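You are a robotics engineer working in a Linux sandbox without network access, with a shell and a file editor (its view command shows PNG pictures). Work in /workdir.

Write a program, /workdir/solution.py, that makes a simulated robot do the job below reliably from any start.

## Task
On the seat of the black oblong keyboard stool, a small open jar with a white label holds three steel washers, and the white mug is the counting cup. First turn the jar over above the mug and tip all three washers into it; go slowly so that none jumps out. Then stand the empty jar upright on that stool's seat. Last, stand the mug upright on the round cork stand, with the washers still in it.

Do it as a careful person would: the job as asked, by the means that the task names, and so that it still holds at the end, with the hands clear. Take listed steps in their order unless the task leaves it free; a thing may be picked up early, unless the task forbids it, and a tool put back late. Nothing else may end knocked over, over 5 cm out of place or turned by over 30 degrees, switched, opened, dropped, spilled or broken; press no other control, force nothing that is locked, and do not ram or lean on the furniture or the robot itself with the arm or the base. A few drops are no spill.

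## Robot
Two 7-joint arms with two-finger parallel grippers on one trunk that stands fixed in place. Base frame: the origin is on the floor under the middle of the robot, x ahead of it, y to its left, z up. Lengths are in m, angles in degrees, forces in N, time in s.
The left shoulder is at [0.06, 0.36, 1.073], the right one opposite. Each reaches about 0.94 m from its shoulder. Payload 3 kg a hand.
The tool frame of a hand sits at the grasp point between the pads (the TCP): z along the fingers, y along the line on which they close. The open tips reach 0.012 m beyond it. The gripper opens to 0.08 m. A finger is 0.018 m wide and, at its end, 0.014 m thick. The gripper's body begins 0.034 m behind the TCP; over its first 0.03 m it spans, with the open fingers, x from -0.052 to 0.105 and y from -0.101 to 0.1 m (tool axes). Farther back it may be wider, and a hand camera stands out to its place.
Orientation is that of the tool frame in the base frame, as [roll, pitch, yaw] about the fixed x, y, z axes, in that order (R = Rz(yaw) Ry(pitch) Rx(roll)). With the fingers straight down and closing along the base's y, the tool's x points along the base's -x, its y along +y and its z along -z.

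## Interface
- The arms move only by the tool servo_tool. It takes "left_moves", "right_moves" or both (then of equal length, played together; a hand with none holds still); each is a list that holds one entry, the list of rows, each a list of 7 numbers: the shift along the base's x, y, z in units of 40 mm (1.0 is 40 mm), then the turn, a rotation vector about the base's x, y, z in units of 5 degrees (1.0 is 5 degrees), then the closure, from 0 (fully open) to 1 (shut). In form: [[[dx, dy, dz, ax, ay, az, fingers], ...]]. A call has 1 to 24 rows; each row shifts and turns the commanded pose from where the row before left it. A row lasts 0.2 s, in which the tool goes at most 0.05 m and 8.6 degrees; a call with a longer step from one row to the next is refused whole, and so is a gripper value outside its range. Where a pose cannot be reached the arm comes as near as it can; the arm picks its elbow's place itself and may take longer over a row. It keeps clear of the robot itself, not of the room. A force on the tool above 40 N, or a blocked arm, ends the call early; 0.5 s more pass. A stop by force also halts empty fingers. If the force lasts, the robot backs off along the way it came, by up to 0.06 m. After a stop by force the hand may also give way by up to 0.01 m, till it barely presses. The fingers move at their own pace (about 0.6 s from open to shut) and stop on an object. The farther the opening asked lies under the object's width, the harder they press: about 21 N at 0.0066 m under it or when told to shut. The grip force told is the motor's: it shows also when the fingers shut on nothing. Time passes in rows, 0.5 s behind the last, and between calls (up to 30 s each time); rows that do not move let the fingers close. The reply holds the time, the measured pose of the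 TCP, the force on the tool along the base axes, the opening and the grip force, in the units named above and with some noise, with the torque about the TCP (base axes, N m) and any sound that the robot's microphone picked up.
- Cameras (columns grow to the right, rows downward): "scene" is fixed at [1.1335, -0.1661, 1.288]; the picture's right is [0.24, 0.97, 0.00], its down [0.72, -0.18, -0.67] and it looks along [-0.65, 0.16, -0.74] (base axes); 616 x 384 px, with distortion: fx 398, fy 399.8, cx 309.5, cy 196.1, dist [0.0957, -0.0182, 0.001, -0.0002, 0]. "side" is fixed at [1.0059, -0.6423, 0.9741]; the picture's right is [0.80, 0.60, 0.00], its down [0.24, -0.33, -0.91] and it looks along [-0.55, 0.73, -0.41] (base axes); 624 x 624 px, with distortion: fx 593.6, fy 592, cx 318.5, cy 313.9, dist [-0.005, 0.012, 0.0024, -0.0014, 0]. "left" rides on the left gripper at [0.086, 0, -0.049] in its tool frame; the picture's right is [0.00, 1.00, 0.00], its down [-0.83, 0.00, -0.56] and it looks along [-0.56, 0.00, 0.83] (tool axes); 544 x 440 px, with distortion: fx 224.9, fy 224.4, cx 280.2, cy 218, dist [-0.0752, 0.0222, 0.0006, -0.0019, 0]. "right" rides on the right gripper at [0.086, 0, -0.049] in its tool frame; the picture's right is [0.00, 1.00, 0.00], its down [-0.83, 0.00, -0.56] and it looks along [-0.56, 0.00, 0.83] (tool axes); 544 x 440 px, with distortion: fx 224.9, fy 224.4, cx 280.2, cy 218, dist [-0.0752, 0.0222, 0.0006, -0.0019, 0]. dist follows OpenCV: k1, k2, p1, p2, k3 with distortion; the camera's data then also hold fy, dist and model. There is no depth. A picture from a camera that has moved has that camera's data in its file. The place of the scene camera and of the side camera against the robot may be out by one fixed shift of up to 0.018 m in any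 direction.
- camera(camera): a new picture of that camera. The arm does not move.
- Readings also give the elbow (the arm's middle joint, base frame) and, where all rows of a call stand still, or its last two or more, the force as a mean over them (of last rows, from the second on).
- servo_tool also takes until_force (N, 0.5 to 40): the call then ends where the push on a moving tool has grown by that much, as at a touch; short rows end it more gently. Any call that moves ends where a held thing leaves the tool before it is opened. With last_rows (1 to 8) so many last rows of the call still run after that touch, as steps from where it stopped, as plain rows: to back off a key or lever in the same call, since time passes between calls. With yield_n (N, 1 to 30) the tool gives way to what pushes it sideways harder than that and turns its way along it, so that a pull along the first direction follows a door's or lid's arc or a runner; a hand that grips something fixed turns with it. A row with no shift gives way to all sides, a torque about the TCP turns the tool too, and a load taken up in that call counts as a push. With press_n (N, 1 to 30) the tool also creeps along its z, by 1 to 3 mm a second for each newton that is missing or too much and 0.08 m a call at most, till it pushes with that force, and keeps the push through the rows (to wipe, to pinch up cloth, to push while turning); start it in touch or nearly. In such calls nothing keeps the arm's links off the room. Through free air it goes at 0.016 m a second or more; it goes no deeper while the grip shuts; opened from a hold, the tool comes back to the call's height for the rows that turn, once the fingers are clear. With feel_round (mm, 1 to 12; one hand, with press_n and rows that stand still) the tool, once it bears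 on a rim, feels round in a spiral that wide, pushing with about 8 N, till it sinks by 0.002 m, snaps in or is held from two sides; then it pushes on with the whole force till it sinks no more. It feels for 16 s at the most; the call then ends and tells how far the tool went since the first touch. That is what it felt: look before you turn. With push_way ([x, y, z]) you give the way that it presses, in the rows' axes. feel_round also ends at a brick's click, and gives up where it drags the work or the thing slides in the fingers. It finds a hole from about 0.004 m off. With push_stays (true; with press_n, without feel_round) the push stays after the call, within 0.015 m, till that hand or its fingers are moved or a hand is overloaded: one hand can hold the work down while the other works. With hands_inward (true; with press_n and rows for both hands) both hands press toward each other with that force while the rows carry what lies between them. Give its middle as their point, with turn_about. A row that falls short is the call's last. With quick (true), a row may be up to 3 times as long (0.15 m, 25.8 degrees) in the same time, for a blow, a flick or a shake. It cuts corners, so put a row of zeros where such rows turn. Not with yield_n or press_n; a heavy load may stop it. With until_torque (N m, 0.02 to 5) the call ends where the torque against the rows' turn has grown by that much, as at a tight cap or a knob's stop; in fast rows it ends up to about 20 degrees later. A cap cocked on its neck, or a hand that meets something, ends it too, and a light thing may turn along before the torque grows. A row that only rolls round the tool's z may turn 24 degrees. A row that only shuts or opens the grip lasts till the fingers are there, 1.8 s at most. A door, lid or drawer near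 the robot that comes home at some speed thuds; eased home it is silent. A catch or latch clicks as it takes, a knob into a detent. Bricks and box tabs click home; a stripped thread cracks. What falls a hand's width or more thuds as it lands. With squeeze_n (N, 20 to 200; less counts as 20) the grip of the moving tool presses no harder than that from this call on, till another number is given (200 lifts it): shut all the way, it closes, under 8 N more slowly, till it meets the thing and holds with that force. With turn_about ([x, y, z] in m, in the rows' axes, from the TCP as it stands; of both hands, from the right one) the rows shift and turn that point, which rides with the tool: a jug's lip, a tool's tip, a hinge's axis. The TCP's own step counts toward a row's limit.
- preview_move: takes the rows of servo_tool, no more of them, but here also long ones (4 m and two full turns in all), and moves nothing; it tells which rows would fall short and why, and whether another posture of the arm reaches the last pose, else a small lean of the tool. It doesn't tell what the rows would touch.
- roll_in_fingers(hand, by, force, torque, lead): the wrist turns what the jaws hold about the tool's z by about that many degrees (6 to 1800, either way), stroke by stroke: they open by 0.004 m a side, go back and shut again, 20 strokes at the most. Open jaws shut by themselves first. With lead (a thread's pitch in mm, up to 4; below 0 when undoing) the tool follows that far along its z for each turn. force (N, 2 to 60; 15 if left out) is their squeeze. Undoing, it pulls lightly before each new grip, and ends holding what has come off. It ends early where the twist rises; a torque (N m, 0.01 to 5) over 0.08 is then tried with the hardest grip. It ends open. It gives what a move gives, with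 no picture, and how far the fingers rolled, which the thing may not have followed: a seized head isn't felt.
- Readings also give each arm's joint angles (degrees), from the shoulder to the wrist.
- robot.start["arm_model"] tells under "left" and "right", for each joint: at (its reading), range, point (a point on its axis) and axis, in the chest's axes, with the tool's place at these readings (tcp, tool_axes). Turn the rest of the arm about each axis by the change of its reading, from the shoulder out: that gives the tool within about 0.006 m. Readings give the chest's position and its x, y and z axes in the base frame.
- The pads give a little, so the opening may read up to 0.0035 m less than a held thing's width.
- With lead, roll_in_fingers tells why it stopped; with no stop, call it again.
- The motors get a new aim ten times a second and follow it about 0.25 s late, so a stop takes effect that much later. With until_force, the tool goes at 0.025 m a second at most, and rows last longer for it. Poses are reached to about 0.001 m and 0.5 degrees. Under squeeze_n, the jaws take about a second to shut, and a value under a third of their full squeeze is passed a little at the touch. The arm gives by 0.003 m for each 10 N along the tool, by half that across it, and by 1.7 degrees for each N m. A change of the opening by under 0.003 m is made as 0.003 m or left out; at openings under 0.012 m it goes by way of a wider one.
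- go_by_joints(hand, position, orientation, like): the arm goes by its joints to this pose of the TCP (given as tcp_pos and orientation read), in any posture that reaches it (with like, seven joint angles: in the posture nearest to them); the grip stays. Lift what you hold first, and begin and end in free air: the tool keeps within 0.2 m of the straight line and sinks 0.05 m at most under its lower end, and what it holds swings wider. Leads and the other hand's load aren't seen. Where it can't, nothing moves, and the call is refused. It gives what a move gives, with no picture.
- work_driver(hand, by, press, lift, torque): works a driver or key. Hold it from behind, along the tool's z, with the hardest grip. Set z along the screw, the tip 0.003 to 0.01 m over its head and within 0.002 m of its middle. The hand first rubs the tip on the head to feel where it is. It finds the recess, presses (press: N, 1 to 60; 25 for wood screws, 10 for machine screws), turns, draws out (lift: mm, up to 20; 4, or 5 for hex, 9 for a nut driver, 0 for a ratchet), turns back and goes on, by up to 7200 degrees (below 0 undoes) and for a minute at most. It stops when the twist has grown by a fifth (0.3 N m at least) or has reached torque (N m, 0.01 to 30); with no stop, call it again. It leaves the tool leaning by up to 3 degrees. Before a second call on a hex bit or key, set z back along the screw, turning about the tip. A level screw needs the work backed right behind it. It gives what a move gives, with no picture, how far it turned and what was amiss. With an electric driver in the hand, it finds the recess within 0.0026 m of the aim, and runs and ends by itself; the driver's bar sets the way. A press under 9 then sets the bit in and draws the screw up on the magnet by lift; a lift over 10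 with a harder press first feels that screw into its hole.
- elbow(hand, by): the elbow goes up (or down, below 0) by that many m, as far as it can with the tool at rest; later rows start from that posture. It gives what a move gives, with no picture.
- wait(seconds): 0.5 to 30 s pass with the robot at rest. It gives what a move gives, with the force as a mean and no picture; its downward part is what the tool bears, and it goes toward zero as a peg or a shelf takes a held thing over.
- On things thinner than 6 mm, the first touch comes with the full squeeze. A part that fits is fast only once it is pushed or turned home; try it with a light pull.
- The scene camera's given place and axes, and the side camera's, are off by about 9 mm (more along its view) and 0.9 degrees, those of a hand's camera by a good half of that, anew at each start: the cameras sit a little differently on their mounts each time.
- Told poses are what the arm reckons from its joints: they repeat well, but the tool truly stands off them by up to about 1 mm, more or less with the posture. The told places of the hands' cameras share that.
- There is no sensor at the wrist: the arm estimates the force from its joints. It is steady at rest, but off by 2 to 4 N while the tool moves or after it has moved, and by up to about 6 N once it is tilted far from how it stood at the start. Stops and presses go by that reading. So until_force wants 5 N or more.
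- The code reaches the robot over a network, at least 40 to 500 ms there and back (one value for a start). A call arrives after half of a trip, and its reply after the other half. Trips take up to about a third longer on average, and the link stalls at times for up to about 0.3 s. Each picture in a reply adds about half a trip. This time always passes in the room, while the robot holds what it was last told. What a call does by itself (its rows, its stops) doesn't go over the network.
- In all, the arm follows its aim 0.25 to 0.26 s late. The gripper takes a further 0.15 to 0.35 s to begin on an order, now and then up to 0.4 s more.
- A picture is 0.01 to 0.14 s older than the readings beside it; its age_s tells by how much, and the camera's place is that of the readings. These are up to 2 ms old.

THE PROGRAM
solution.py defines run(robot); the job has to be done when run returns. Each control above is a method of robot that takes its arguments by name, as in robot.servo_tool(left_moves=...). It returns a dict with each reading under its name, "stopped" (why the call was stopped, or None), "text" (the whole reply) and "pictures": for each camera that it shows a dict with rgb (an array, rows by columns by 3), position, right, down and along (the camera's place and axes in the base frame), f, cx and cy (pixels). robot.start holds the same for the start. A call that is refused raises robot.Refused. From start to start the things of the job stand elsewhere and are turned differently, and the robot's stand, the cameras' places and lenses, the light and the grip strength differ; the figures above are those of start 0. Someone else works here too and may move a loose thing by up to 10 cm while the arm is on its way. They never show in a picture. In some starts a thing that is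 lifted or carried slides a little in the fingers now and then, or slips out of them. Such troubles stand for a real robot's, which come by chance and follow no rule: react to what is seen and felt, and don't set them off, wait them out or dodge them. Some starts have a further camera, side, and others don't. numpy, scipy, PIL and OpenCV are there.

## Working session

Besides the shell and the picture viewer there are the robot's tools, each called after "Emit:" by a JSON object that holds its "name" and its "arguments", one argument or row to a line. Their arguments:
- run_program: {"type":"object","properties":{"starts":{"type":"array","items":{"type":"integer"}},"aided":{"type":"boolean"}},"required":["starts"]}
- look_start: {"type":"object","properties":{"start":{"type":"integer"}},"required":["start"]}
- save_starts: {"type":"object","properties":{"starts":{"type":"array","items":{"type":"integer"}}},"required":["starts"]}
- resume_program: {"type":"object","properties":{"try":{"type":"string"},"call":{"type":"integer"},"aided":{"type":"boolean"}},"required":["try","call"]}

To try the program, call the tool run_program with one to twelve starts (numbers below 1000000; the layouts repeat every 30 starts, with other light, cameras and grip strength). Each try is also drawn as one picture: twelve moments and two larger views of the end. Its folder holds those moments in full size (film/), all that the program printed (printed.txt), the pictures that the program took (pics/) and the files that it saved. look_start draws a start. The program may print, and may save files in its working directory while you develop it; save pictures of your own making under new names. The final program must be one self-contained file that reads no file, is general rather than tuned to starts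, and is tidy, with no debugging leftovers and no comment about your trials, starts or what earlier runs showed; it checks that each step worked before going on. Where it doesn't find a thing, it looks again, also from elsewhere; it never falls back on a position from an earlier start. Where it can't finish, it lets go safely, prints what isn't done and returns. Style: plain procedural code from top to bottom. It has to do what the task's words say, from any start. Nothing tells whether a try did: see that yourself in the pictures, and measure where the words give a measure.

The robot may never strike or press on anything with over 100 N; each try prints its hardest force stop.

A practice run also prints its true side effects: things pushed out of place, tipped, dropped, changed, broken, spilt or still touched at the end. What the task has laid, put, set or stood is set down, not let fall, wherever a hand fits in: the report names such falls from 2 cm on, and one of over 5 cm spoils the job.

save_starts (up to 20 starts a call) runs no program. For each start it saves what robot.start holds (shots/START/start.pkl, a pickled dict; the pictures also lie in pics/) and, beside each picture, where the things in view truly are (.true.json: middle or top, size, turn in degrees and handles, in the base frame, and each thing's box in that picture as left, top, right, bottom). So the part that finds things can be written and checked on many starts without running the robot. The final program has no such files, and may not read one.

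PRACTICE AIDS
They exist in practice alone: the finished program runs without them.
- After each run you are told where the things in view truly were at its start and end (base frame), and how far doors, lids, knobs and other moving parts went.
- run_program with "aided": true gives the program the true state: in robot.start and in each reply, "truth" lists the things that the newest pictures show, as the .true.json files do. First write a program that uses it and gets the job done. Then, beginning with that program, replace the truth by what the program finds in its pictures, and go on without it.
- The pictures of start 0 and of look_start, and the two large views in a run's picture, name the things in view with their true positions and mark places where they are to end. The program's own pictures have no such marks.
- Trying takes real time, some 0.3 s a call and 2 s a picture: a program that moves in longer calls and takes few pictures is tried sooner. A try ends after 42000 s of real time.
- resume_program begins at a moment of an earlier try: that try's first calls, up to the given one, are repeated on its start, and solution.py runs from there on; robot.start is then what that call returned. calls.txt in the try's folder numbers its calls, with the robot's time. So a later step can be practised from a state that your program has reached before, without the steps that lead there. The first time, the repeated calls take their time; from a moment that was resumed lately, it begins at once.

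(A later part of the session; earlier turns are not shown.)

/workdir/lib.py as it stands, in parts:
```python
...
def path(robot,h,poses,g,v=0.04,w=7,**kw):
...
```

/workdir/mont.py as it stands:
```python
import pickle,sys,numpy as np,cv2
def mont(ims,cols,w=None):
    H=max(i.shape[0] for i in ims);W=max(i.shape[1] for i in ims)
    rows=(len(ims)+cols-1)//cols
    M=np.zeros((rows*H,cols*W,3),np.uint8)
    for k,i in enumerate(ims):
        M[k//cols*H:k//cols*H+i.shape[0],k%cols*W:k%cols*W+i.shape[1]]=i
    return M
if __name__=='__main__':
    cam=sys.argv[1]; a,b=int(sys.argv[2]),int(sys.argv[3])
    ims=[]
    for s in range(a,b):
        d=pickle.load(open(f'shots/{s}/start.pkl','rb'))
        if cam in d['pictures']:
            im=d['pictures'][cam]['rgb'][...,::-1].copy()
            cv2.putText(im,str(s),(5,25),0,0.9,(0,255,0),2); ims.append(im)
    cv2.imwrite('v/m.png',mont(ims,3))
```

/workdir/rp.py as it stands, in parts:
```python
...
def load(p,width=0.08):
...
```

View /workdir/v/m.png

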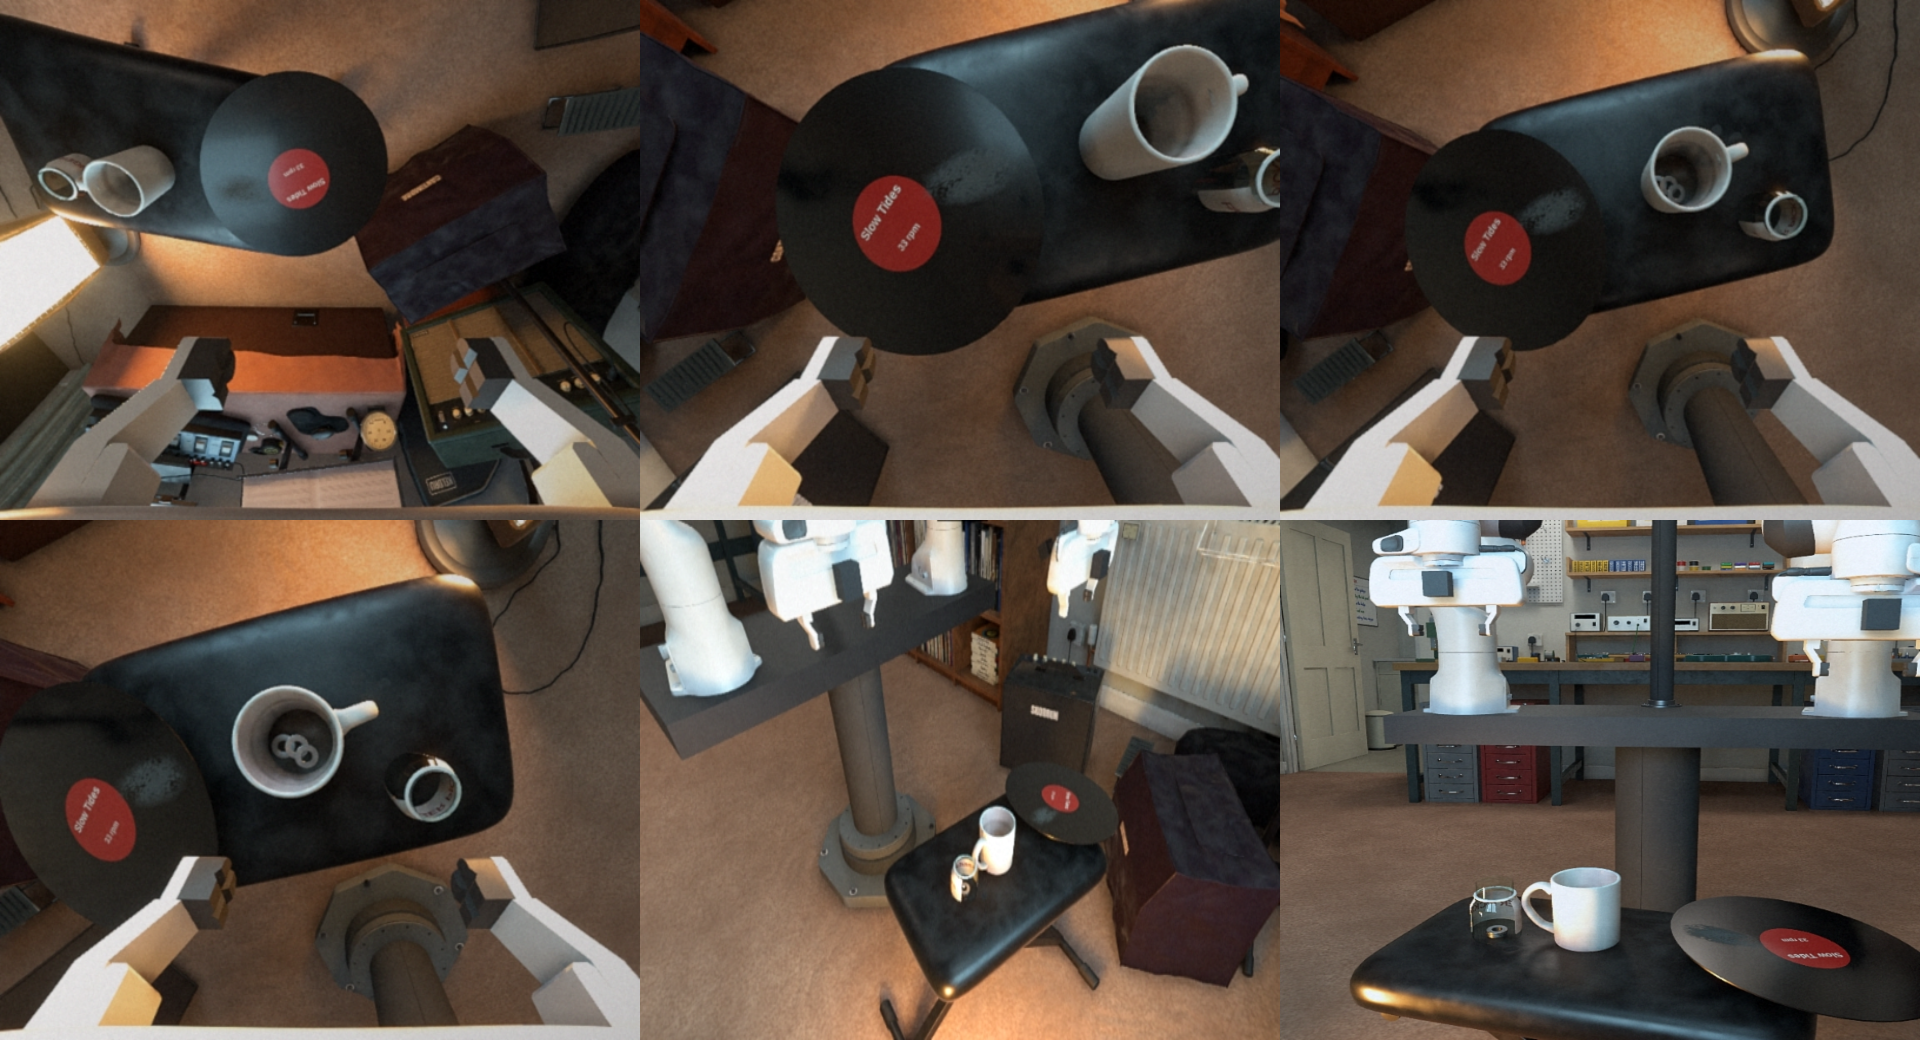

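```bash
cd /workdir && python3 - <<'E'
import cv2,numpy as np
from mont import mont
ims=[]
for s in range(500,512):
    im=cv2.imread(f'runs/023_start{s}/film.png')
    a=im[600:1000,0:640].copy()
    cv2.putText(a,str(s),(5,30),0,1.0,(0,255,0),2)
    ims.append(a)
cv2.imwrite('v/m.png',mont(ims,3))
E
for s in 506 509 510 511; do echo == $s; cat runs/023_start$s/printed.txt; awk '{printf "%s:%s:%s ", $1,$2,substr($4,1,4)}' runs/023_start$s/calls.txt; echo; done
```

```text
== 506
All done.
1:0.2:came 2:0.6:came 3:8.1:go_b 4:9.1:serv 5:9.3:came 6:11.3:serv 7:11.5:came 8:13.4:serv 9:13.6:came 10:15.0:serv 11:19.2:go_b 12:20.1:serv 13:20.4:came 14:21.8:serv 15:22.1:came 16:24.6:serv 17:24.8:came 18:26.7:serv 19:33.5:serv 20:33.7:came 21:35.6:serv 22:37.2:serv 23:37.4:came 24:37.8:prev 25:38.9:prev 26:40.8:serv 27:41.0:came 28:41.4:came 29:43.3:serv 30:43.5:came 31:47.0:serv 32:47.3:came 33:49.4:serv 34:51.3:serv 35:51.5:came 36:53.4:serv 37:53.6:came 38:55.6:serv 39:58.6:serv 40:60.5:serv 41:62.3:serv 42:62.6:came 43:64.5:serv 44:65.9:serv 45:66.2:came 46:66.7:prev 47:67.9:prev 48:69.6:serv 49:69.8:came 50:70.2:came 51:72.2:serv 52:72.4:came 53:75.9:serv 54:76.2:came 55:78.2:serv 56:80.1:serv 57:80.3:came 58:82.3:prev 59:86.0:serv 60:86.2:came 61:87.1:came 62:92.8:serv 63:93.8:serv 64:94.0:came 65:99.7:serv 66:105.4:serv 67:108.5:serv 68:110.7:wait 69:116.3:serv 70:121.3:serv 71:121.5:came 72:122.2:prev 73:122.5:came 74:126.6:serv 75:126.8:came 76:130.9:serv 77:131.1:came 78:133.0:serv 79:136.1:serv 80:137.8:serv 81:139.6:serv 82:139.8:came 83:141.7:serv 84:143.1:serv 85:143.3:came 86:144.9:serv 87:146.7:serv 88:146.9:came 89:148.0:serv 90:148.2:came 91:148.6:came 92:150.7:serv 93:151.0:came 94:151.4:prev 95:154.0:serv 96:154.2:came 97:157.7:serv 98:157.9:came 99:159.6:serv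 100:159.8:came 101:160.7:came 102:162.4:serv 103:162.6:came 104:163.6:came 105:166.5:serv 106:166.8:came 107:167.7:came 108:171.2:serv 109:171.4:came 110:172.3:came 111:175.8:serv 112:176.1:came 113:178.1:serv 114:180.0:serv 115:181.8:serv 116:182.1:came 117:182.5:came 118:184.6:serv 119:184.8:came 120:185.9:serv 121:186.1:came 
== 509
The jar has slipped out of the fingers.
All done.
1:0.1:came 2:0.3:came 3:7.7:go_b 4:8.6:serv 5:8.7:came 6:10.6:serv 7:10.7:came 8:12.5:serv 9:12.6:came 10:14.0:serv 11:18.1:go_b 12:19.0:serv 13:19.1:came 14:20.4:serv 15:20.6:came 16:23.1:serv 17:23.2:came 18:25.1:serv 19:30.2:serv 20:30.3:came 21:32.1:serv 22:33.6:serv 23:33.7:came 24:34.0:prev 25:35.0:prev 26:36.7:serv 27:36.8:came 28:37.1:came 29:38.9:serv 30:39.0:came 31:42.4:serv 32:42.5:came 33:44.4:serv 34:46.2:serv 35:46.4:came 36:47.9:prev 37:49.4:serv 38:50.9:serv 39:53.7:serv 40:55.2:serv 41:56.9:serv 42:57.0:came 43:58.8:serv 44:60.1:serv 45:60.2:came 46:60.6:prev 47:61.5:prev 48:63.4:serv 49:63.5:came 50:63.8:came 51:65.6:serv 52:65.8:came 53:69.1:serv 54:69.3:came 55:71.2:serv 56:73.0:serv 57:73.2:came 58:74.8:prev 59:78.7:serv 60:78.8:came 61:79.6:came 62:85.5:serv 63:86.3:serv 64:86.5:came 65:92.0:serv 66:97.5:serv 67:100.5:serv 68:102.7:wait 69:108.1:serv 70:113.0:serv 71:113.1:came 72:113.8:prev 73:113.9:came 74:118.0:serv 75:118.1:came 76:121.8:serv 77:121.9:came 78:123.7:serv 79:126.5:serv 80:128.3:serv 81:130.0:serv 82:130.2:came 83:131.9:serv 84:133.2:serv 85:133.4:came 86:134.7:serv 87:136.6:serv 88:136.7:came 89:137.7:serv 90:137.8:came 91:138.1:came 92:140.1:serv 93:140.2:came 94:140.5:prev 95:142.9:serv 96:143.0:came 97:146.4:serv 98:146.5:came 99:148.3:serv 100:148.5:came 101:149.2:came 102:150.8:serv 103:151.0:came 104:151.8:came 105:154.3:serv 106:154.5:came 107:155.3:came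 108:158.2:serv 109:158.4:came 110:159.2:came 111:162.5:serv 112:162.6:came 113:164.8:serv 114:166.6:serv 115:168.6:serv 116:168.8:came 117:169.0:came 118:171.1:serv 119:171.2:came 120:173.0:serv 121:173.1:came 
== 510
All done.
1:0.2:came 2:0.9:came 3:8.7:go_b 4:9.7:serv 5:10.1:came 6:12.2:serv 7:12.5:came 8:14.5:serv 9:14.9:came 10:16.6:serv 11:21.0:go_b 12:22.1:serv 13:22.5:came 14:24.1:serv 15:24.5:came 16:27.1:serv 17:27.4:came 18:29.4:serv 19:35.4:serv 20:35.7:came 21:37.8:serv 22:39.3:serv 23:39.6:came 24:40.3:prev 25:41.4:prev 26:41.8:prev 27:42.1:prev 28:44.1:serv 29:44.5:came 30:45.1:came 31:47.2:serv 32:47.6:came 33:51.4:serv 34:51.8:came 35:54.1:serv 36:56.2:serv 37:56.7:came 38:58.5:prev 39:62.2:serv 40:62.5:came 41:63.6:came 42:69.6:serv 43:70.7:serv 44:71.0:came 45:77.1:serv 46:82.7:serv 47:86.0:serv 48:88.3:wait 49:94.1:serv 50:99.2:serv 51:99.5:came 52:100.5:prev 53:100.9:came 54:105.2:serv 55:105.5:came 56:109.5:serv 57:109.9:came 58:112.0:serv 59:115.1:serv 60:117.0:serv 61:118.9:serv 62:119.2:came 63:121.3:serv 64:122.7:serv 65:123.1:came 66:124.8:serv 67:126.6:serv 68:126.9:came 69:128.2:serv 70:128.6:came 71:129.2:came 72:131.4:serv 73:131.8:came 74:132.3:prev 75:134.8:serv 76:135.2:came 77:138.9:serv 78:139.3:came 79:141.0:serv 80:141.3:came 81:142.4:came 82:144.4:serv 83:144.8:came 84:145.8:came 85:149.9:serv 86:150.2:came 87:152.4:serv 88:154.4:serv 89:156.0:serv 90:156.4:came 91:156.9:came 92:159.4:serv 93:159.7:came 94:160.2:prev 95:162.7:serv 96:163.0:came 97:166.7:serv 98:167.0:came 99:168.7:serv 100:169.1:came 101:170.2:came 102:172.0:serv 103:172.3:came 104:173.4:came 105:177.2:serv 106:177.6:came 107:179.7:serv 108:181.8:serv 109:183.6:serv 110:183.9:came 111:184.5:came 112:186.8:serv 113:187.1:came 114:187.7:prev 115:190.1:serv 116:190.4:came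 117:194.1:serv 118:194.5:came 119:196.1:serv 120:196.5:came 121:197.6:came 122:199.5:serv 123:199.9:came 124:201.0:came 125:203.9:serv 126:204.3:came 127:205.4:came 128:208.7:serv 129:209.0:came 130:210.2:came 131:214.0:serv 132:214.3:came 133:216.6:serv 134:218.6:serv 135:220.7:serv 136:221.0:came 137:221.6:came 138:223.9:serv 139:224.2:came 140:225.5:serv 141:225.8:came 
== 511
All done.
1:0.2:came 2:0.7:came 3:8.5:go_b 4:9.6:serv 5:9.8:came 6:11.9:serv 7:12.3:came 8:14.4:serv 9:14.7:came 10:16.2:serv 11:20.4:go_b 12:21.4:serv 13:21.8:came 14:23.4:serv 15:23.7:came 16:26.3:serv 17:26.7:came 18:28.6:serv 19:33.7:serv 20:34.0:came 21:36.1:serv 22:37.8:serv 23:38.1:came 24:38.6:prev 25:39.9:prev 26:41.8:serv 27:42.2:came 28:42.8:came 29:44.8:serv 30:45.1:came 31:48.7:serv 32:49.0:came 33:51.4:serv 34:53.4:serv 35:53.7:came 36:57.0:serv 37:57.4:came 38:59.3:serv 39:62.3:serv 40:63.9:serv 41:65.7:serv 42:66.0:came 43:68.1:serv 44:69.5:serv 45:69.8:came 46:70.4:prev 47:71.7:prev 48:73.7:serv 49:74.0:came 50:74.6:came 51:76.7:serv 52:77.0:came 53:80.7:serv 54:81.0:came 55:83.1:serv 56:85.1:serv 57:85.5:came 58:87.2:prev 59:90.9:serv 60:91.2:came 61:92.2:came 62:98.1:serv 63:99.1:serv 64:99.5:came 65:105.3:serv 66:110.9:serv 67:114.1:serv 68:116.4:wait 69:122.1:serv 70:127.1:serv 71:127.4:came 72:128.3:prev 73:128.7:came 74:133.1:serv 75:133.3:came 76:137.0:serv 77:137.3:came 78:139.4:serv 79:142.4:serv 80:144.0:serv 81:145.9:serv 82:146.2:came 83:148.2:serv 84:149.6:serv 85:149.9:came 86:151.6:serv 87:153.4:serv 88:153.7:came 89:155.0:serv 90:155.2:came 91:155.9:came 92:158.1:serv 93:158.4:came 94:158.9:prev 95:161.5:serv 96:161.9:came 97:165.4:serv 98:165.8:came 99:167.4:serv 100:167.7:came 101:168.7:came 102:170.7:serv 103:171.0:came 104:172.0:came 105:175.6:serv 106:176.0:came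 107:178.1:serv 108:180.1:serv 109:182.0:serv 110:182.3:came 111:182.8:came 112:185.1:serv 113:185.4:came 114:185.9:prev 115:188.3:serv 116:188.7:came 117:192.3:serv 118:192.6:came 119:194.4:serv 120:194.7:came 121:195.8:came 122:197.7:serv 123:198.1:came 124:199.3:came 125:202.2:serv 126:202.6:came 127:203.7:came 128:206.9:serv 129:207.3:came 130:208.4:came 131:212.3:serv 132:212.6:came 133:214.8:serv 134:216.7:serv 135:218.6:serv 136:219.0:came 137:219.5:came 138:221.7:serv 139:222.0:came 140:223.4:serv 141:223.7:came 
```

View /workdir/v/m.png

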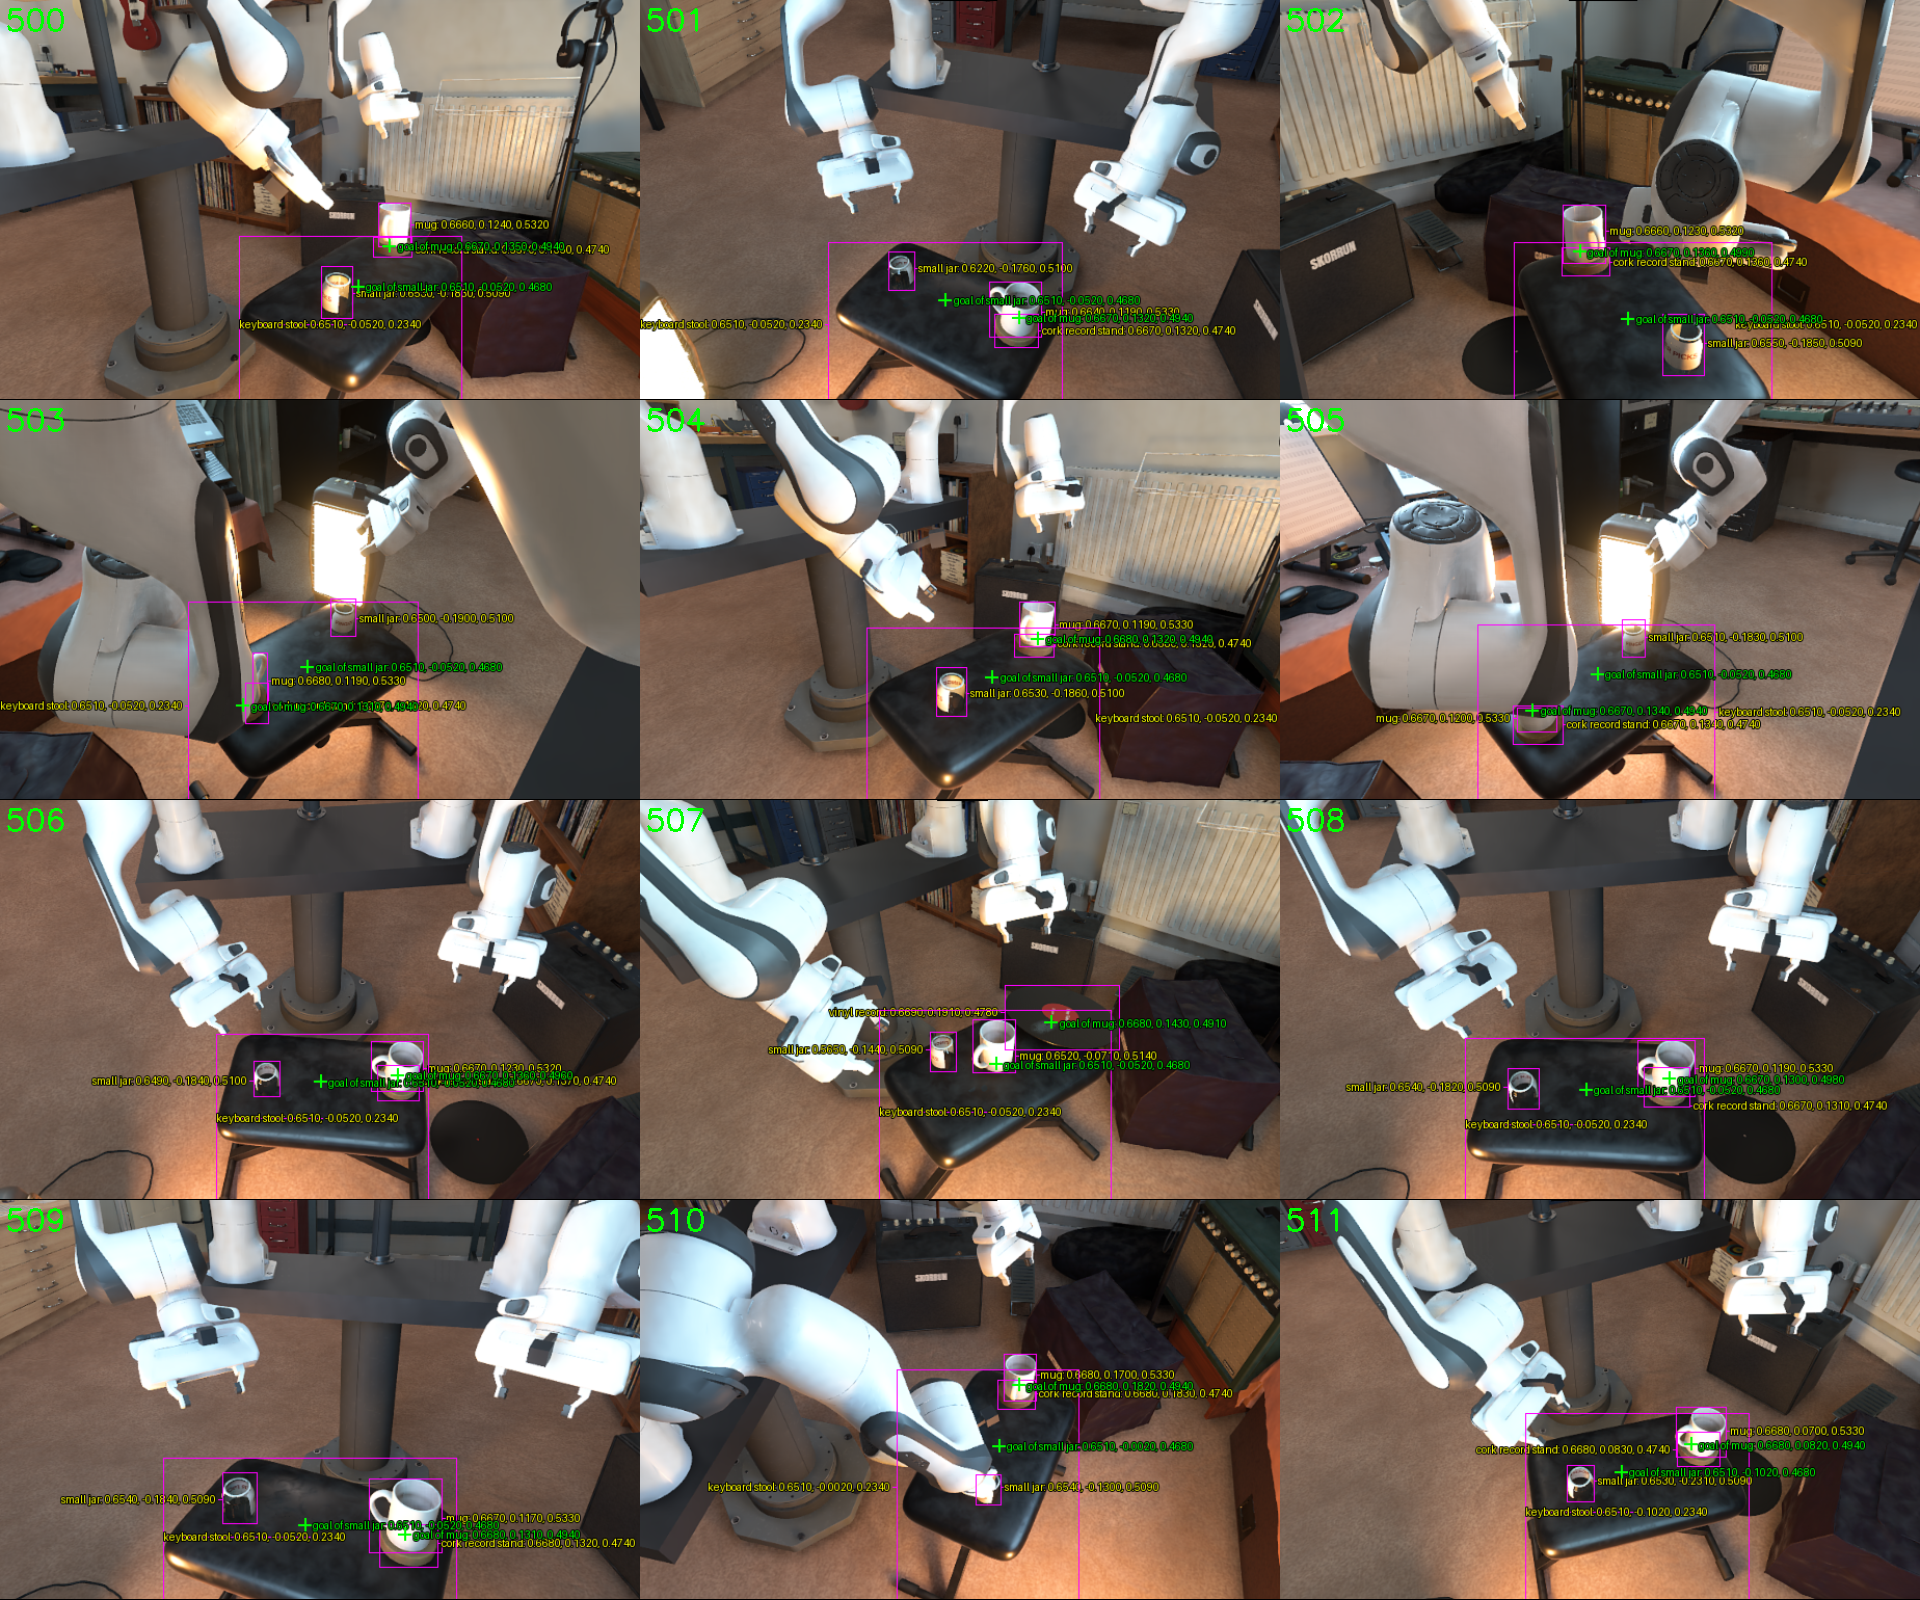

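```bash
cd /workdir && python3 - <<'E'
import cv2,numpy as np,glob,os
from mont import mont
def cam_pics(s):
    # map camera call numbers to pictures, in order
    calls=[l.split() for l in open(f'runs/023_start{s}/calls.txt')]
    cams=[int(c[0]) for c in calls if c[3]=='camera']
    pics=sorted(p for p in glob.glob(f'runs/023_start{s}/pics/*.png') if not os.path.basename(p).startswith('000'))
    assert len(cams)==len(pics),(len(cams),len(pics))
    return dict(zip(cams,pics))
sel=[(506,32),(506,35),(506,57),(509,35),(509,45),(510,78),(510,80),(510,83),(510,103),(510,123),(511,35),(511,57),(511,100),(511,103),(511,123)]
ims=[]
for s,c in sel:
    p=cam_pics(s)[c]
    im=cv2.resize(cv2.imread(p),(380,308))
    cv2.putText(im,f'{s} c{c}',(5,22),0,0.7,(0,255,0),2); ims.append(im)
cv2.imwrite('v/m.png',mont(ims,5))
E
```

```text
(no output)
```

View /workdir/v/m.png

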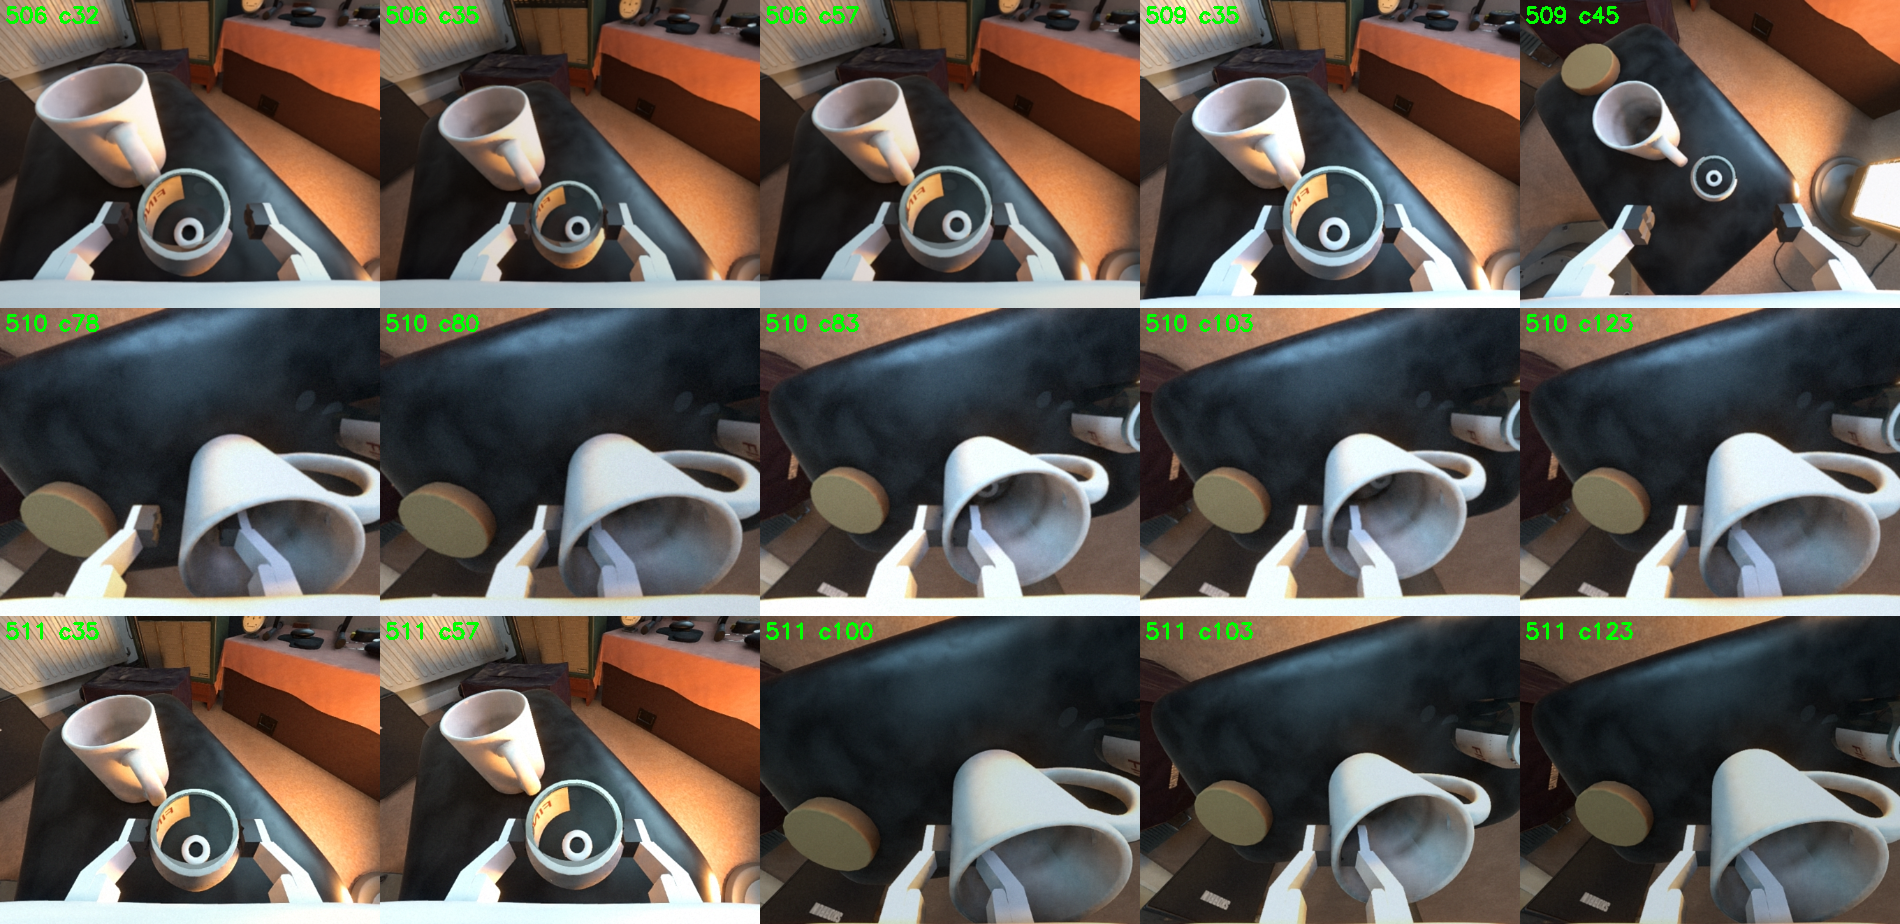

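Emit:
{"name": "run_program", "arguments": {
  "starts": [512,513,514,515,516,517,518,519,520,521,522,523]
}}

```text
start 512: the program ran to its end; ended at 176 s after 121 calls; force stops 0; side effects: none; picture: runs/024_start512/film.png
truly, at the start (base frame, m): small jar middle [0.652, -0.16, 0.509], turned -90.0 degrees; mug middle [0.652, -0.071, 0.514], turned -92.0 degrees; washer middle [0.65, -0.16, 0.477], turned -90.0 degrees; stool seat top [0.651, -0.052, 0.468], turned -100.0 degrees; cork record stand middle [0.668, 0.134, 0.474], turned -89.0 degrees
truly, at the end (base frame, m): small jar middle [0.652, -0.182, 0.509], turned -85.0 degrees; mug middle [0.667, 0.122, 0.532], turned -92.0 degrees; washer middle [0.672, 0.14, 0.492], turned 168.0 degrees; washer middle [0.678, 0.152, 0.493], turned -100.0 degrees; washer middle [0.655, 0.141, 0.493], turned -179.0 degrees; stool seat top [0.651, -0.052, 0.468], turned -100.0 degrees; cork record stand middle [0.668, 0.135, 0.474], turned -89.0 degrees; keyboard stool middle [0.651, -0.052, 0.234], turned -100.0 degrees
All done.

start 513: the program ran to its end; ended at 172 s after 101 calls; force stops 0; side effects: none; picture: runs/024_start513/film.png
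truly, at the start (base frame, m): small jar middle [0.652, -0.11, 0.509], turned -90.0 degrees; mug middle [0.652, -0.021, 0.514], turned -92.0 degrees; washer middle [0.65, -0.11, 0.477], turned -90.0 degrees; stool seat top [0.651, -0.002, 0.468], turned -100.0 degrees; cork record stand middle [0.667, 0.183, 0.474], turned -91.0 degrees
truly, at the end (base frame, m): small jar middle [0.654, -0.134, 0.509], turned -90.0 degrees; mug middle [0.668, 0.17, 0.533], turned -91.0 degrees; washer middle [0.66, 0.204, 0.491], turned 110.0 degrees; washer middle [0.655, 0.18, 0.493], turned -180.0 degrees; washer middle [0.654, 0.18, 0.495], turned -109.0 degrees; stool seat top [0.651, -0.002, 0.468], turned -100.0 degrees; cork record stand middle [0.667, 0.183, 0.474], turned -91.0 degrees; keyboard stool middle [0.651, -0.002, 0.234], turned -100.0 degrees
All done.

start 514: the program ran to its end; ended at 169 s after 99 calls; force stops 0; side effects: none; picture: runs/024_start514/film.png
truly, at the start (base frame, m): small jar middle [0.652, -0.21, 0.509], turned -90.0 degrees; mug middle [0.652, -0.121, 0.514], turned -92.0 degrees; washer middle [0.65, -0.21, 0.472], turned -90.0 degrees; washer middle [0.65, -0.21, 0.474], turned -90.0 degrees; washer middle [0.65, -0.21, 0.477], turned -90.0 degrees; stool seat top [0.651, -0.102, 0.468], turned -100.0 degrees; cork record stand middle [0.667, 0.083, 0.474], turned -90.0 degrees
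truly, at the end (base frame, m): small jar middle [0.654, -0.234, 0.509], turned -90.0 degrees; mug middle [0.667, 0.07, 0.533], turned -92.0 degrees; washer middle [0.658, 0.096, 0.491], turned 180.0 degrees; washer middle [0.683, 0.096, 0.491], turned 161.0 degrees; washer middle [0.658, 0.073, 0.493], turned -145.0 degrees; stool seat top [0.651, -0.102, 0.468], turned -100.0 degrees; cork record stand middle [0.667, 0.083, 0.474], turned -90.0 degrees; keyboard stool middle [0.651, -0.102, 0.234], turned -100.0 degrees
All done.

start 515: the program ran to its end; ended at 135 s after 99 calls; force stops 0; side effects: none; picture: runs/024_start515/film.png
truly, at the start (base frame, m): small jar middle [0.652, -0.16, 0.509], turned -90.0 degrees; mug middle [0.652, -0.071, 0.514], turned -92.0 degrees; washer middle [0.65, -0.16, 0.472], turned -90.0 degrees; washer middle [0.65, -0.16, 0.474], turned -90.0 degrees; washer middle [0.65, -0.16, 0.477], turned -90.0 degrees; stool seat top [0.651, -0.052, 0.468], turned -100.0 degrees; cork record stand middle [0.667, 0.135, 0.474], turned -91.0 degrees
truly, at the end (base frame, m): small jar middle [0.648, -0.189, 0.51], turned -85.0 degrees; mug middle [0.665, 0.119, 0.533], turned -92.0 degrees; washer middle [0.658, 0.136, 0.492], turned 126.0 degrees; washer middle [0.648, 0.143, 0.494], turned 26.0 degrees; washer middle [0.639, 0.146, 0.505], turned 10.0 degrees; stool seat top [0.651, -0.052, 0.468], turned -100.0 degrees; cork record stand middle [0.667, 0.135, 0.474], turned -91.0 degrees; keyboard stool middle [0.651, -0.052, 0.234], turned -100.0 degrees
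truly, parts that move: stool clamp knob turns from 0 (shut) to 360 (open) degrees: 360 at the start, 360 to 360 on the way, 360 at the end
All done.

start 516: the program ran to its end; ended at 141 s after 99 calls; force stops 0; side effects: none; picture: runs/024_start516/film.png
truly, at the start (base frame, m): small jar middle [0.652, -0.11, 0.509], turned -90.0 degrees; mug middle [0.652, -0.021, 0.514], turned -92.0 degrees; stool seat top [0.651, -0.002, 0.468], turned -100.0 degrees; cork record stand middle [0.667, 0.187, 0.474], turned -93.0 degrees
truly, at the end (base frame, m): small jar middle [0.649, -0.141, 0.509], turned -90.0 degrees; mug middle [0.668, 0.174, 0.532], turned -90.0 degrees; washer middle [0.655, 0.197, 0.494], turned 95.0 degrees; washer middle [0.657, 0.189, 0.492], turned 9.0 degrees; washer middle [0.676, 0.172, 0.493], turned 128.0 degrees; stool seat top [0.651, -0.002, 0.468], turned -100.0 degrees; cork record stand middle [0.667, 0.187, 0.474], turned -93.0 degrees; keyboard stool middle [0.651, -0.002, 0.234], turned -100.0 degrees
truly, parts that move: stool clamp knob turns from 0 (shut) to 360 (open) degrees: 360 at the start, 360 to 360 on the way, 360 at the end
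All done.

start 517: the program ran to its end; ended at 159 s after 99 calls; force stops 0; side effects: none; picture: runs/024_start517/film.png
truly, at the start (base frame, m): small jar middle [0.652, -0.21, 0.509], turned -90.0 degrees; mug middle [0.652, -0.121, 0.514], turned -92.0 degrees; washer middle [0.65, -0.21, 0.472], turned -90.0 degrees; washer middle [0.65, -0.21, 0.474], turned -90.0 degrees; washer middle [0.65, -0.21, 0.477], turned -90.0 degrees; stool seat top [0.651, -0.102, 0.468], turned -100.0 degrees; cork record stand middle [0.667, 0.083, 0.474], turned -90.0 degrees
truly, at the end (base frame, m): small jar middle [0.651, -0.234, 0.51], turned -89.0 degrees; mug middle [0.666, 0.069, 0.533], turned -93.0 degrees; washer middle [0.649, 0.079, 0.494], turned 101.0 degrees; washer middle [0.667, 0.088, 0.492], turned 178.0 degrees; washer middle [0.682, 0.094, 0.493], turned -122.0 degrees; stool seat top [0.651, -0.102, 0.468], turned -100.0 degrees; cork record stand middle [0.667, 0.083, 0.474], turned -90.0 degrees; keyboard stool middle [0.651, -0.102, 0.234], turned -100.0 degrees
All done.

start 518: the program ran to its end; ended at 139 s after 99 calls; force stops 0; side effects: none; picture: runs/024_start518/film.png
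truly, at the start (base frame, m): small jar middle [0.652, -0.16, 0.509], turned -90.0 degrees; mug middle [0.652, -0.071, 0.514], turned -92.0 degrees; washer middle [0.65, -0.16, 0.477], turned -90.0 degrees; stool seat top [0.651, -0.052, 0.468], turned -100.0 degrees; cork record stand middle [0.667, 0.134, 0.474], turned -91.0 degrees
truly, at the end (base frame, m): small jar middle [0.651, -0.181, 0.51], turned -85.0 degrees; mug middle [0.668, 0.121, 0.533], turned -92.0 degrees; washer middle [0.675, 0.135, 0.494], turned 129.0 degrees; washer middle [0.69, 0.13, 0.495], turned 131.0 degrees; washer middle [0.661, 0.138, 0.492], turned 131.0 degrees; stool seat top [0.651, -0.052, 0.468], turned -100.0 degrees; cork record stand middle [0.667, 0.134, 0.474], turned -91.0 degrees; keyboard stool middle [0.651, -0.052, 0.234], turned -100.0 degrees
All done.

start 519: the program ran to its end; ended at 136 s after 102 calls; force stops 0; side effects: none; picture: runs/024_start519/film.png
truly, at the start (base frame, m): small jar middle [0.652, -0.11, 0.509], turned -90.0 degrees; mug middle [0.652, -0.021, 0.514], turned -92.0 degrees; washer middle [0.65, -0.11, 0.477], turned -90.0 degrees; stool seat top [0.651, -0.002, 0.468], turned -100.0 degrees; cork record stand middle [0.668, 0.182, 0.474], turned -89.0 degrees
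truly, at the end (base frame, m): small jar middle [0.652, -0.133, 0.51], turned -85.0 degrees; mug middle [0.668, 0.17, 0.533], turned -91.0 degrees; washer middle [0.651, 0.194, 0.491], turned -150.0 degrees; washer middle [0.684, 0.189, 0.492], turned -171.0 degrees; washer middle [0.667, 0.172, 0.493], turned -146.0 degrees; stool seat top [0.651, -0.002, 0.468], turned -100.0 degrees; cork record stand middle [0.668, 0.182, 0.474], turned -89.0 degrees; keyboard stool middle [0.651, -0.002, 0.234], turned -100.0 degrees
All done.

start 520: the program ran to its end; ended at 164 s after 99 calls; force stops 0; side effects: none; picture: runs/024_start520/film.png
truly, at the start (base frame, m): small jar middle [0.652, -0.21, 0.509], turned -90.0 degrees; mug middle [0.652, -0.121, 0.514], turned -92.0 degrees; washer middle [0.65, -0.21, 0.472], turned -90.0 degrees; washer middle [0.65, -0.21, 0.474], turned -90.0 degrees; washer middle [0.65, -0.21, 0.477], turned -90.0 degrees; stool seat top [0.651, -0.102, 0.468], turned -100.0 degrees; cork record stand middle [0.667, 0.087, 0.474], turned -93.0 degrees
truly, at the end (base frame, m): small jar middle [0.655, -0.235, 0.509], turned -85.0 degrees; mug middle [0.67, 0.074, 0.532], turned -90.0 degrees; washer middle [0.653, 0.102, 0.494], turned 164.0 degrees; washer middle [0.665, 0.102, 0.493], turned -162.0 degrees; washer middle [0.673, 0.096, 0.491], turned 157.0 degrees; stool seat top [0.651, -0.102, 0.468], turned -100.0 degrees; cork record stand middle [0.667, 0.087, 0.474], turned -93.0 degrees; keyboard stool middle [0.651, -0.102, 0.234], turned -100.0 degrees
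All done.

start 521: the program ran to its end; ended at 135 s after 99 calls; force stops 0; side effects: none; picture: runs/024_start521/film.png
truly, at the start (base frame, m): small jar middle [0.652, -0.16, 0.509], turned -90.0 degrees; mug middle [0.652, -0.071, 0.514], turned -92.0 degrees; washer middle [0.65, -0.16, 0.477], turned -90.0 degrees; stool seat top [0.651, -0.052, 0.468], turned -100.0 degrees; cork record stand middle [0.668, 0.133, 0.474], turned -88.0 degrees
truly, at the end (base frame, m): small jar middle [0.653, -0.184, 0.509], turned -86.0 degrees; mug middle [0.668, 0.12, 0.533], turned -92.0 degrees; washer middle [0.651, 0.126, 0.495], turned 100.0 degrees; washer middle [0.664, 0.132, 0.492], turned 147.0 degrees; stool seat top [0.651, -0.052, 0.468], turned -100.0 degrees; cork record stand middle [0.668, 0.133, 0.474], turned -89.0 degrees; keyboard stool middle [0.651, -0.052, 0.234], turned -100.0 degrees
All done.

start 522: the program ran to its end; ended at 256 s after 143 calls; force stops 0; side effects: none; picture: runs/024_start522/film.png
truly, at the start (base frame, m): small jar middle [0.652, -0.11, 0.509], turned -90.0 degrees; mug middle [0.652, -0.021, 0.514], turned -92.0 degrees; washer middle [0.65, -0.11, 0.477], turned -90.0 degrees; stool seat top [0.651, -0.002, 0.468], turned -100.0 degrees; cork record stand middle [0.668, 0.188, 0.474], turned -89.0 degrees
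truly, at the end (base frame, m): small jar middle [0.653, -0.135, 0.509], turned -85.0 degrees; mug middle [0.667, 0.177, 0.532], turned -93.0 degrees; washer middle [0.661, 0.199, 0.491], turned -177.0 degrees; washer middle [0.684, 0.185, 0.492], turned -122.0 degrees; stool seat top [0.651, -0.002, 0.468], turned -100.0 degrees; cork record stand middle [0.668, 0.188, 0.474], turned -89.0 degrees; keyboard stool middle [0.651, -0.002, 0.234], turned -100.0 degrees
truly, parts that move: stool clamp knob turns from 0 (shut) to 360 (open) degrees: 360 at the start, 360 to 360 on the way, 360 at the end
All done.

start 523: the program ran to its end; ended at 168 s after 102 calls; force stops 0; side effects: none; picture: runs/024_start523/film.png
truly, at the start (base frame, m): small jar middle [0.652, -0.21, 0.509], turned -90.0 degrees; mug middle [0.652, -0.121, 0.514], turned -92.0 degrees; washer middle [0.65, -0.21, 0.474], turned -90.0 degrees; washer middle [0.65, -0.21, 0.477], turned -90.0 degrees; stool seat top [0.651, -0.102, 0.468], turned -100.0 degrees; cork record stand middle [0.667, 0.085, 0.474], turned -91.0 degrees
truly, at the end (base frame, m): small jar middle [0.654, -0.233, 0.509], turned -90.0 degrees; mug middle [0.667, 0.073, 0.532], turned -97.0 degrees; washer middle [0.675, 0.067, 0.496], turned 105.0 degrees; washer middle [0.673, 0.066, 0.494], turned 136.0 degrees; washer middle [0.679, 0.089, 0.492], turned -119.0 degrees; stool seat top [0.651, -0.102, 0.468], turned -100.0 degrees; cork record stand middle [0.667, 0.085, 0.474], turned -91.0 degrees; keyboard stool middle [0.651, -0.102, 0.234], turned -100.0 degrees
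All done.
```

```bash
cd /workdir && cat > inmug.py <<'E'
import cv2,numpy as np,glob,os,sys,json
from mont import mont
def cam_pics(d):
    calls=[l.split() for l in open(f'{d}/calls.txt')]
    cams=[int(c[0]) for c in calls if c[3]=='camera']
    pics=sorted(p for p in glob.glob(f'{d}/pics/*.png') if not os.path.basename(p).startswith('000'))
    return dict(zip(cams,pics))
if __name__=='__main__':
    ims=[]
    for s in sys.argv[2:]:
        d=f'runs/{sys.argv[1]}_start{s}'
        cp=cam_pics(d)
        lefts=[(c,p) for c,p in cp.items() if 'left' in p]
        # top-down looks: last but one left picture (mug on the stand) and the looks after the pour
        for c,p in [lefts[-2]]:
            im=cv2.imread(p)
            j=json.load(open(p[:-3]+'json'))
            # pixel straight under the camera
            R=np.array([j['right'],j['down'],j['along']]); v=R@np.array([0,0,-1.])
            u=int(j['f']*v[0]/v[2]+j['cx']); w=int(j['f']*v[1]/v[2]+j['cy'])
            a=im[max(w-60,0):w+60,max(u-60,0):u+60]
            a=cv2.resize(a,(480,480),interpolation=cv2.INTER_CUBIC)
            cv2.putText(a,f'{s} c{c}',(5,22),0,0.7,(0,255,0),2); ims.append(a)
    cv2.imwrite('v/m.png',mont(ims,4))
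E
python3 inmug.py 024 512 513 514 515 516 517 518 519 520 521 522 523
```

```text
(no output)
```

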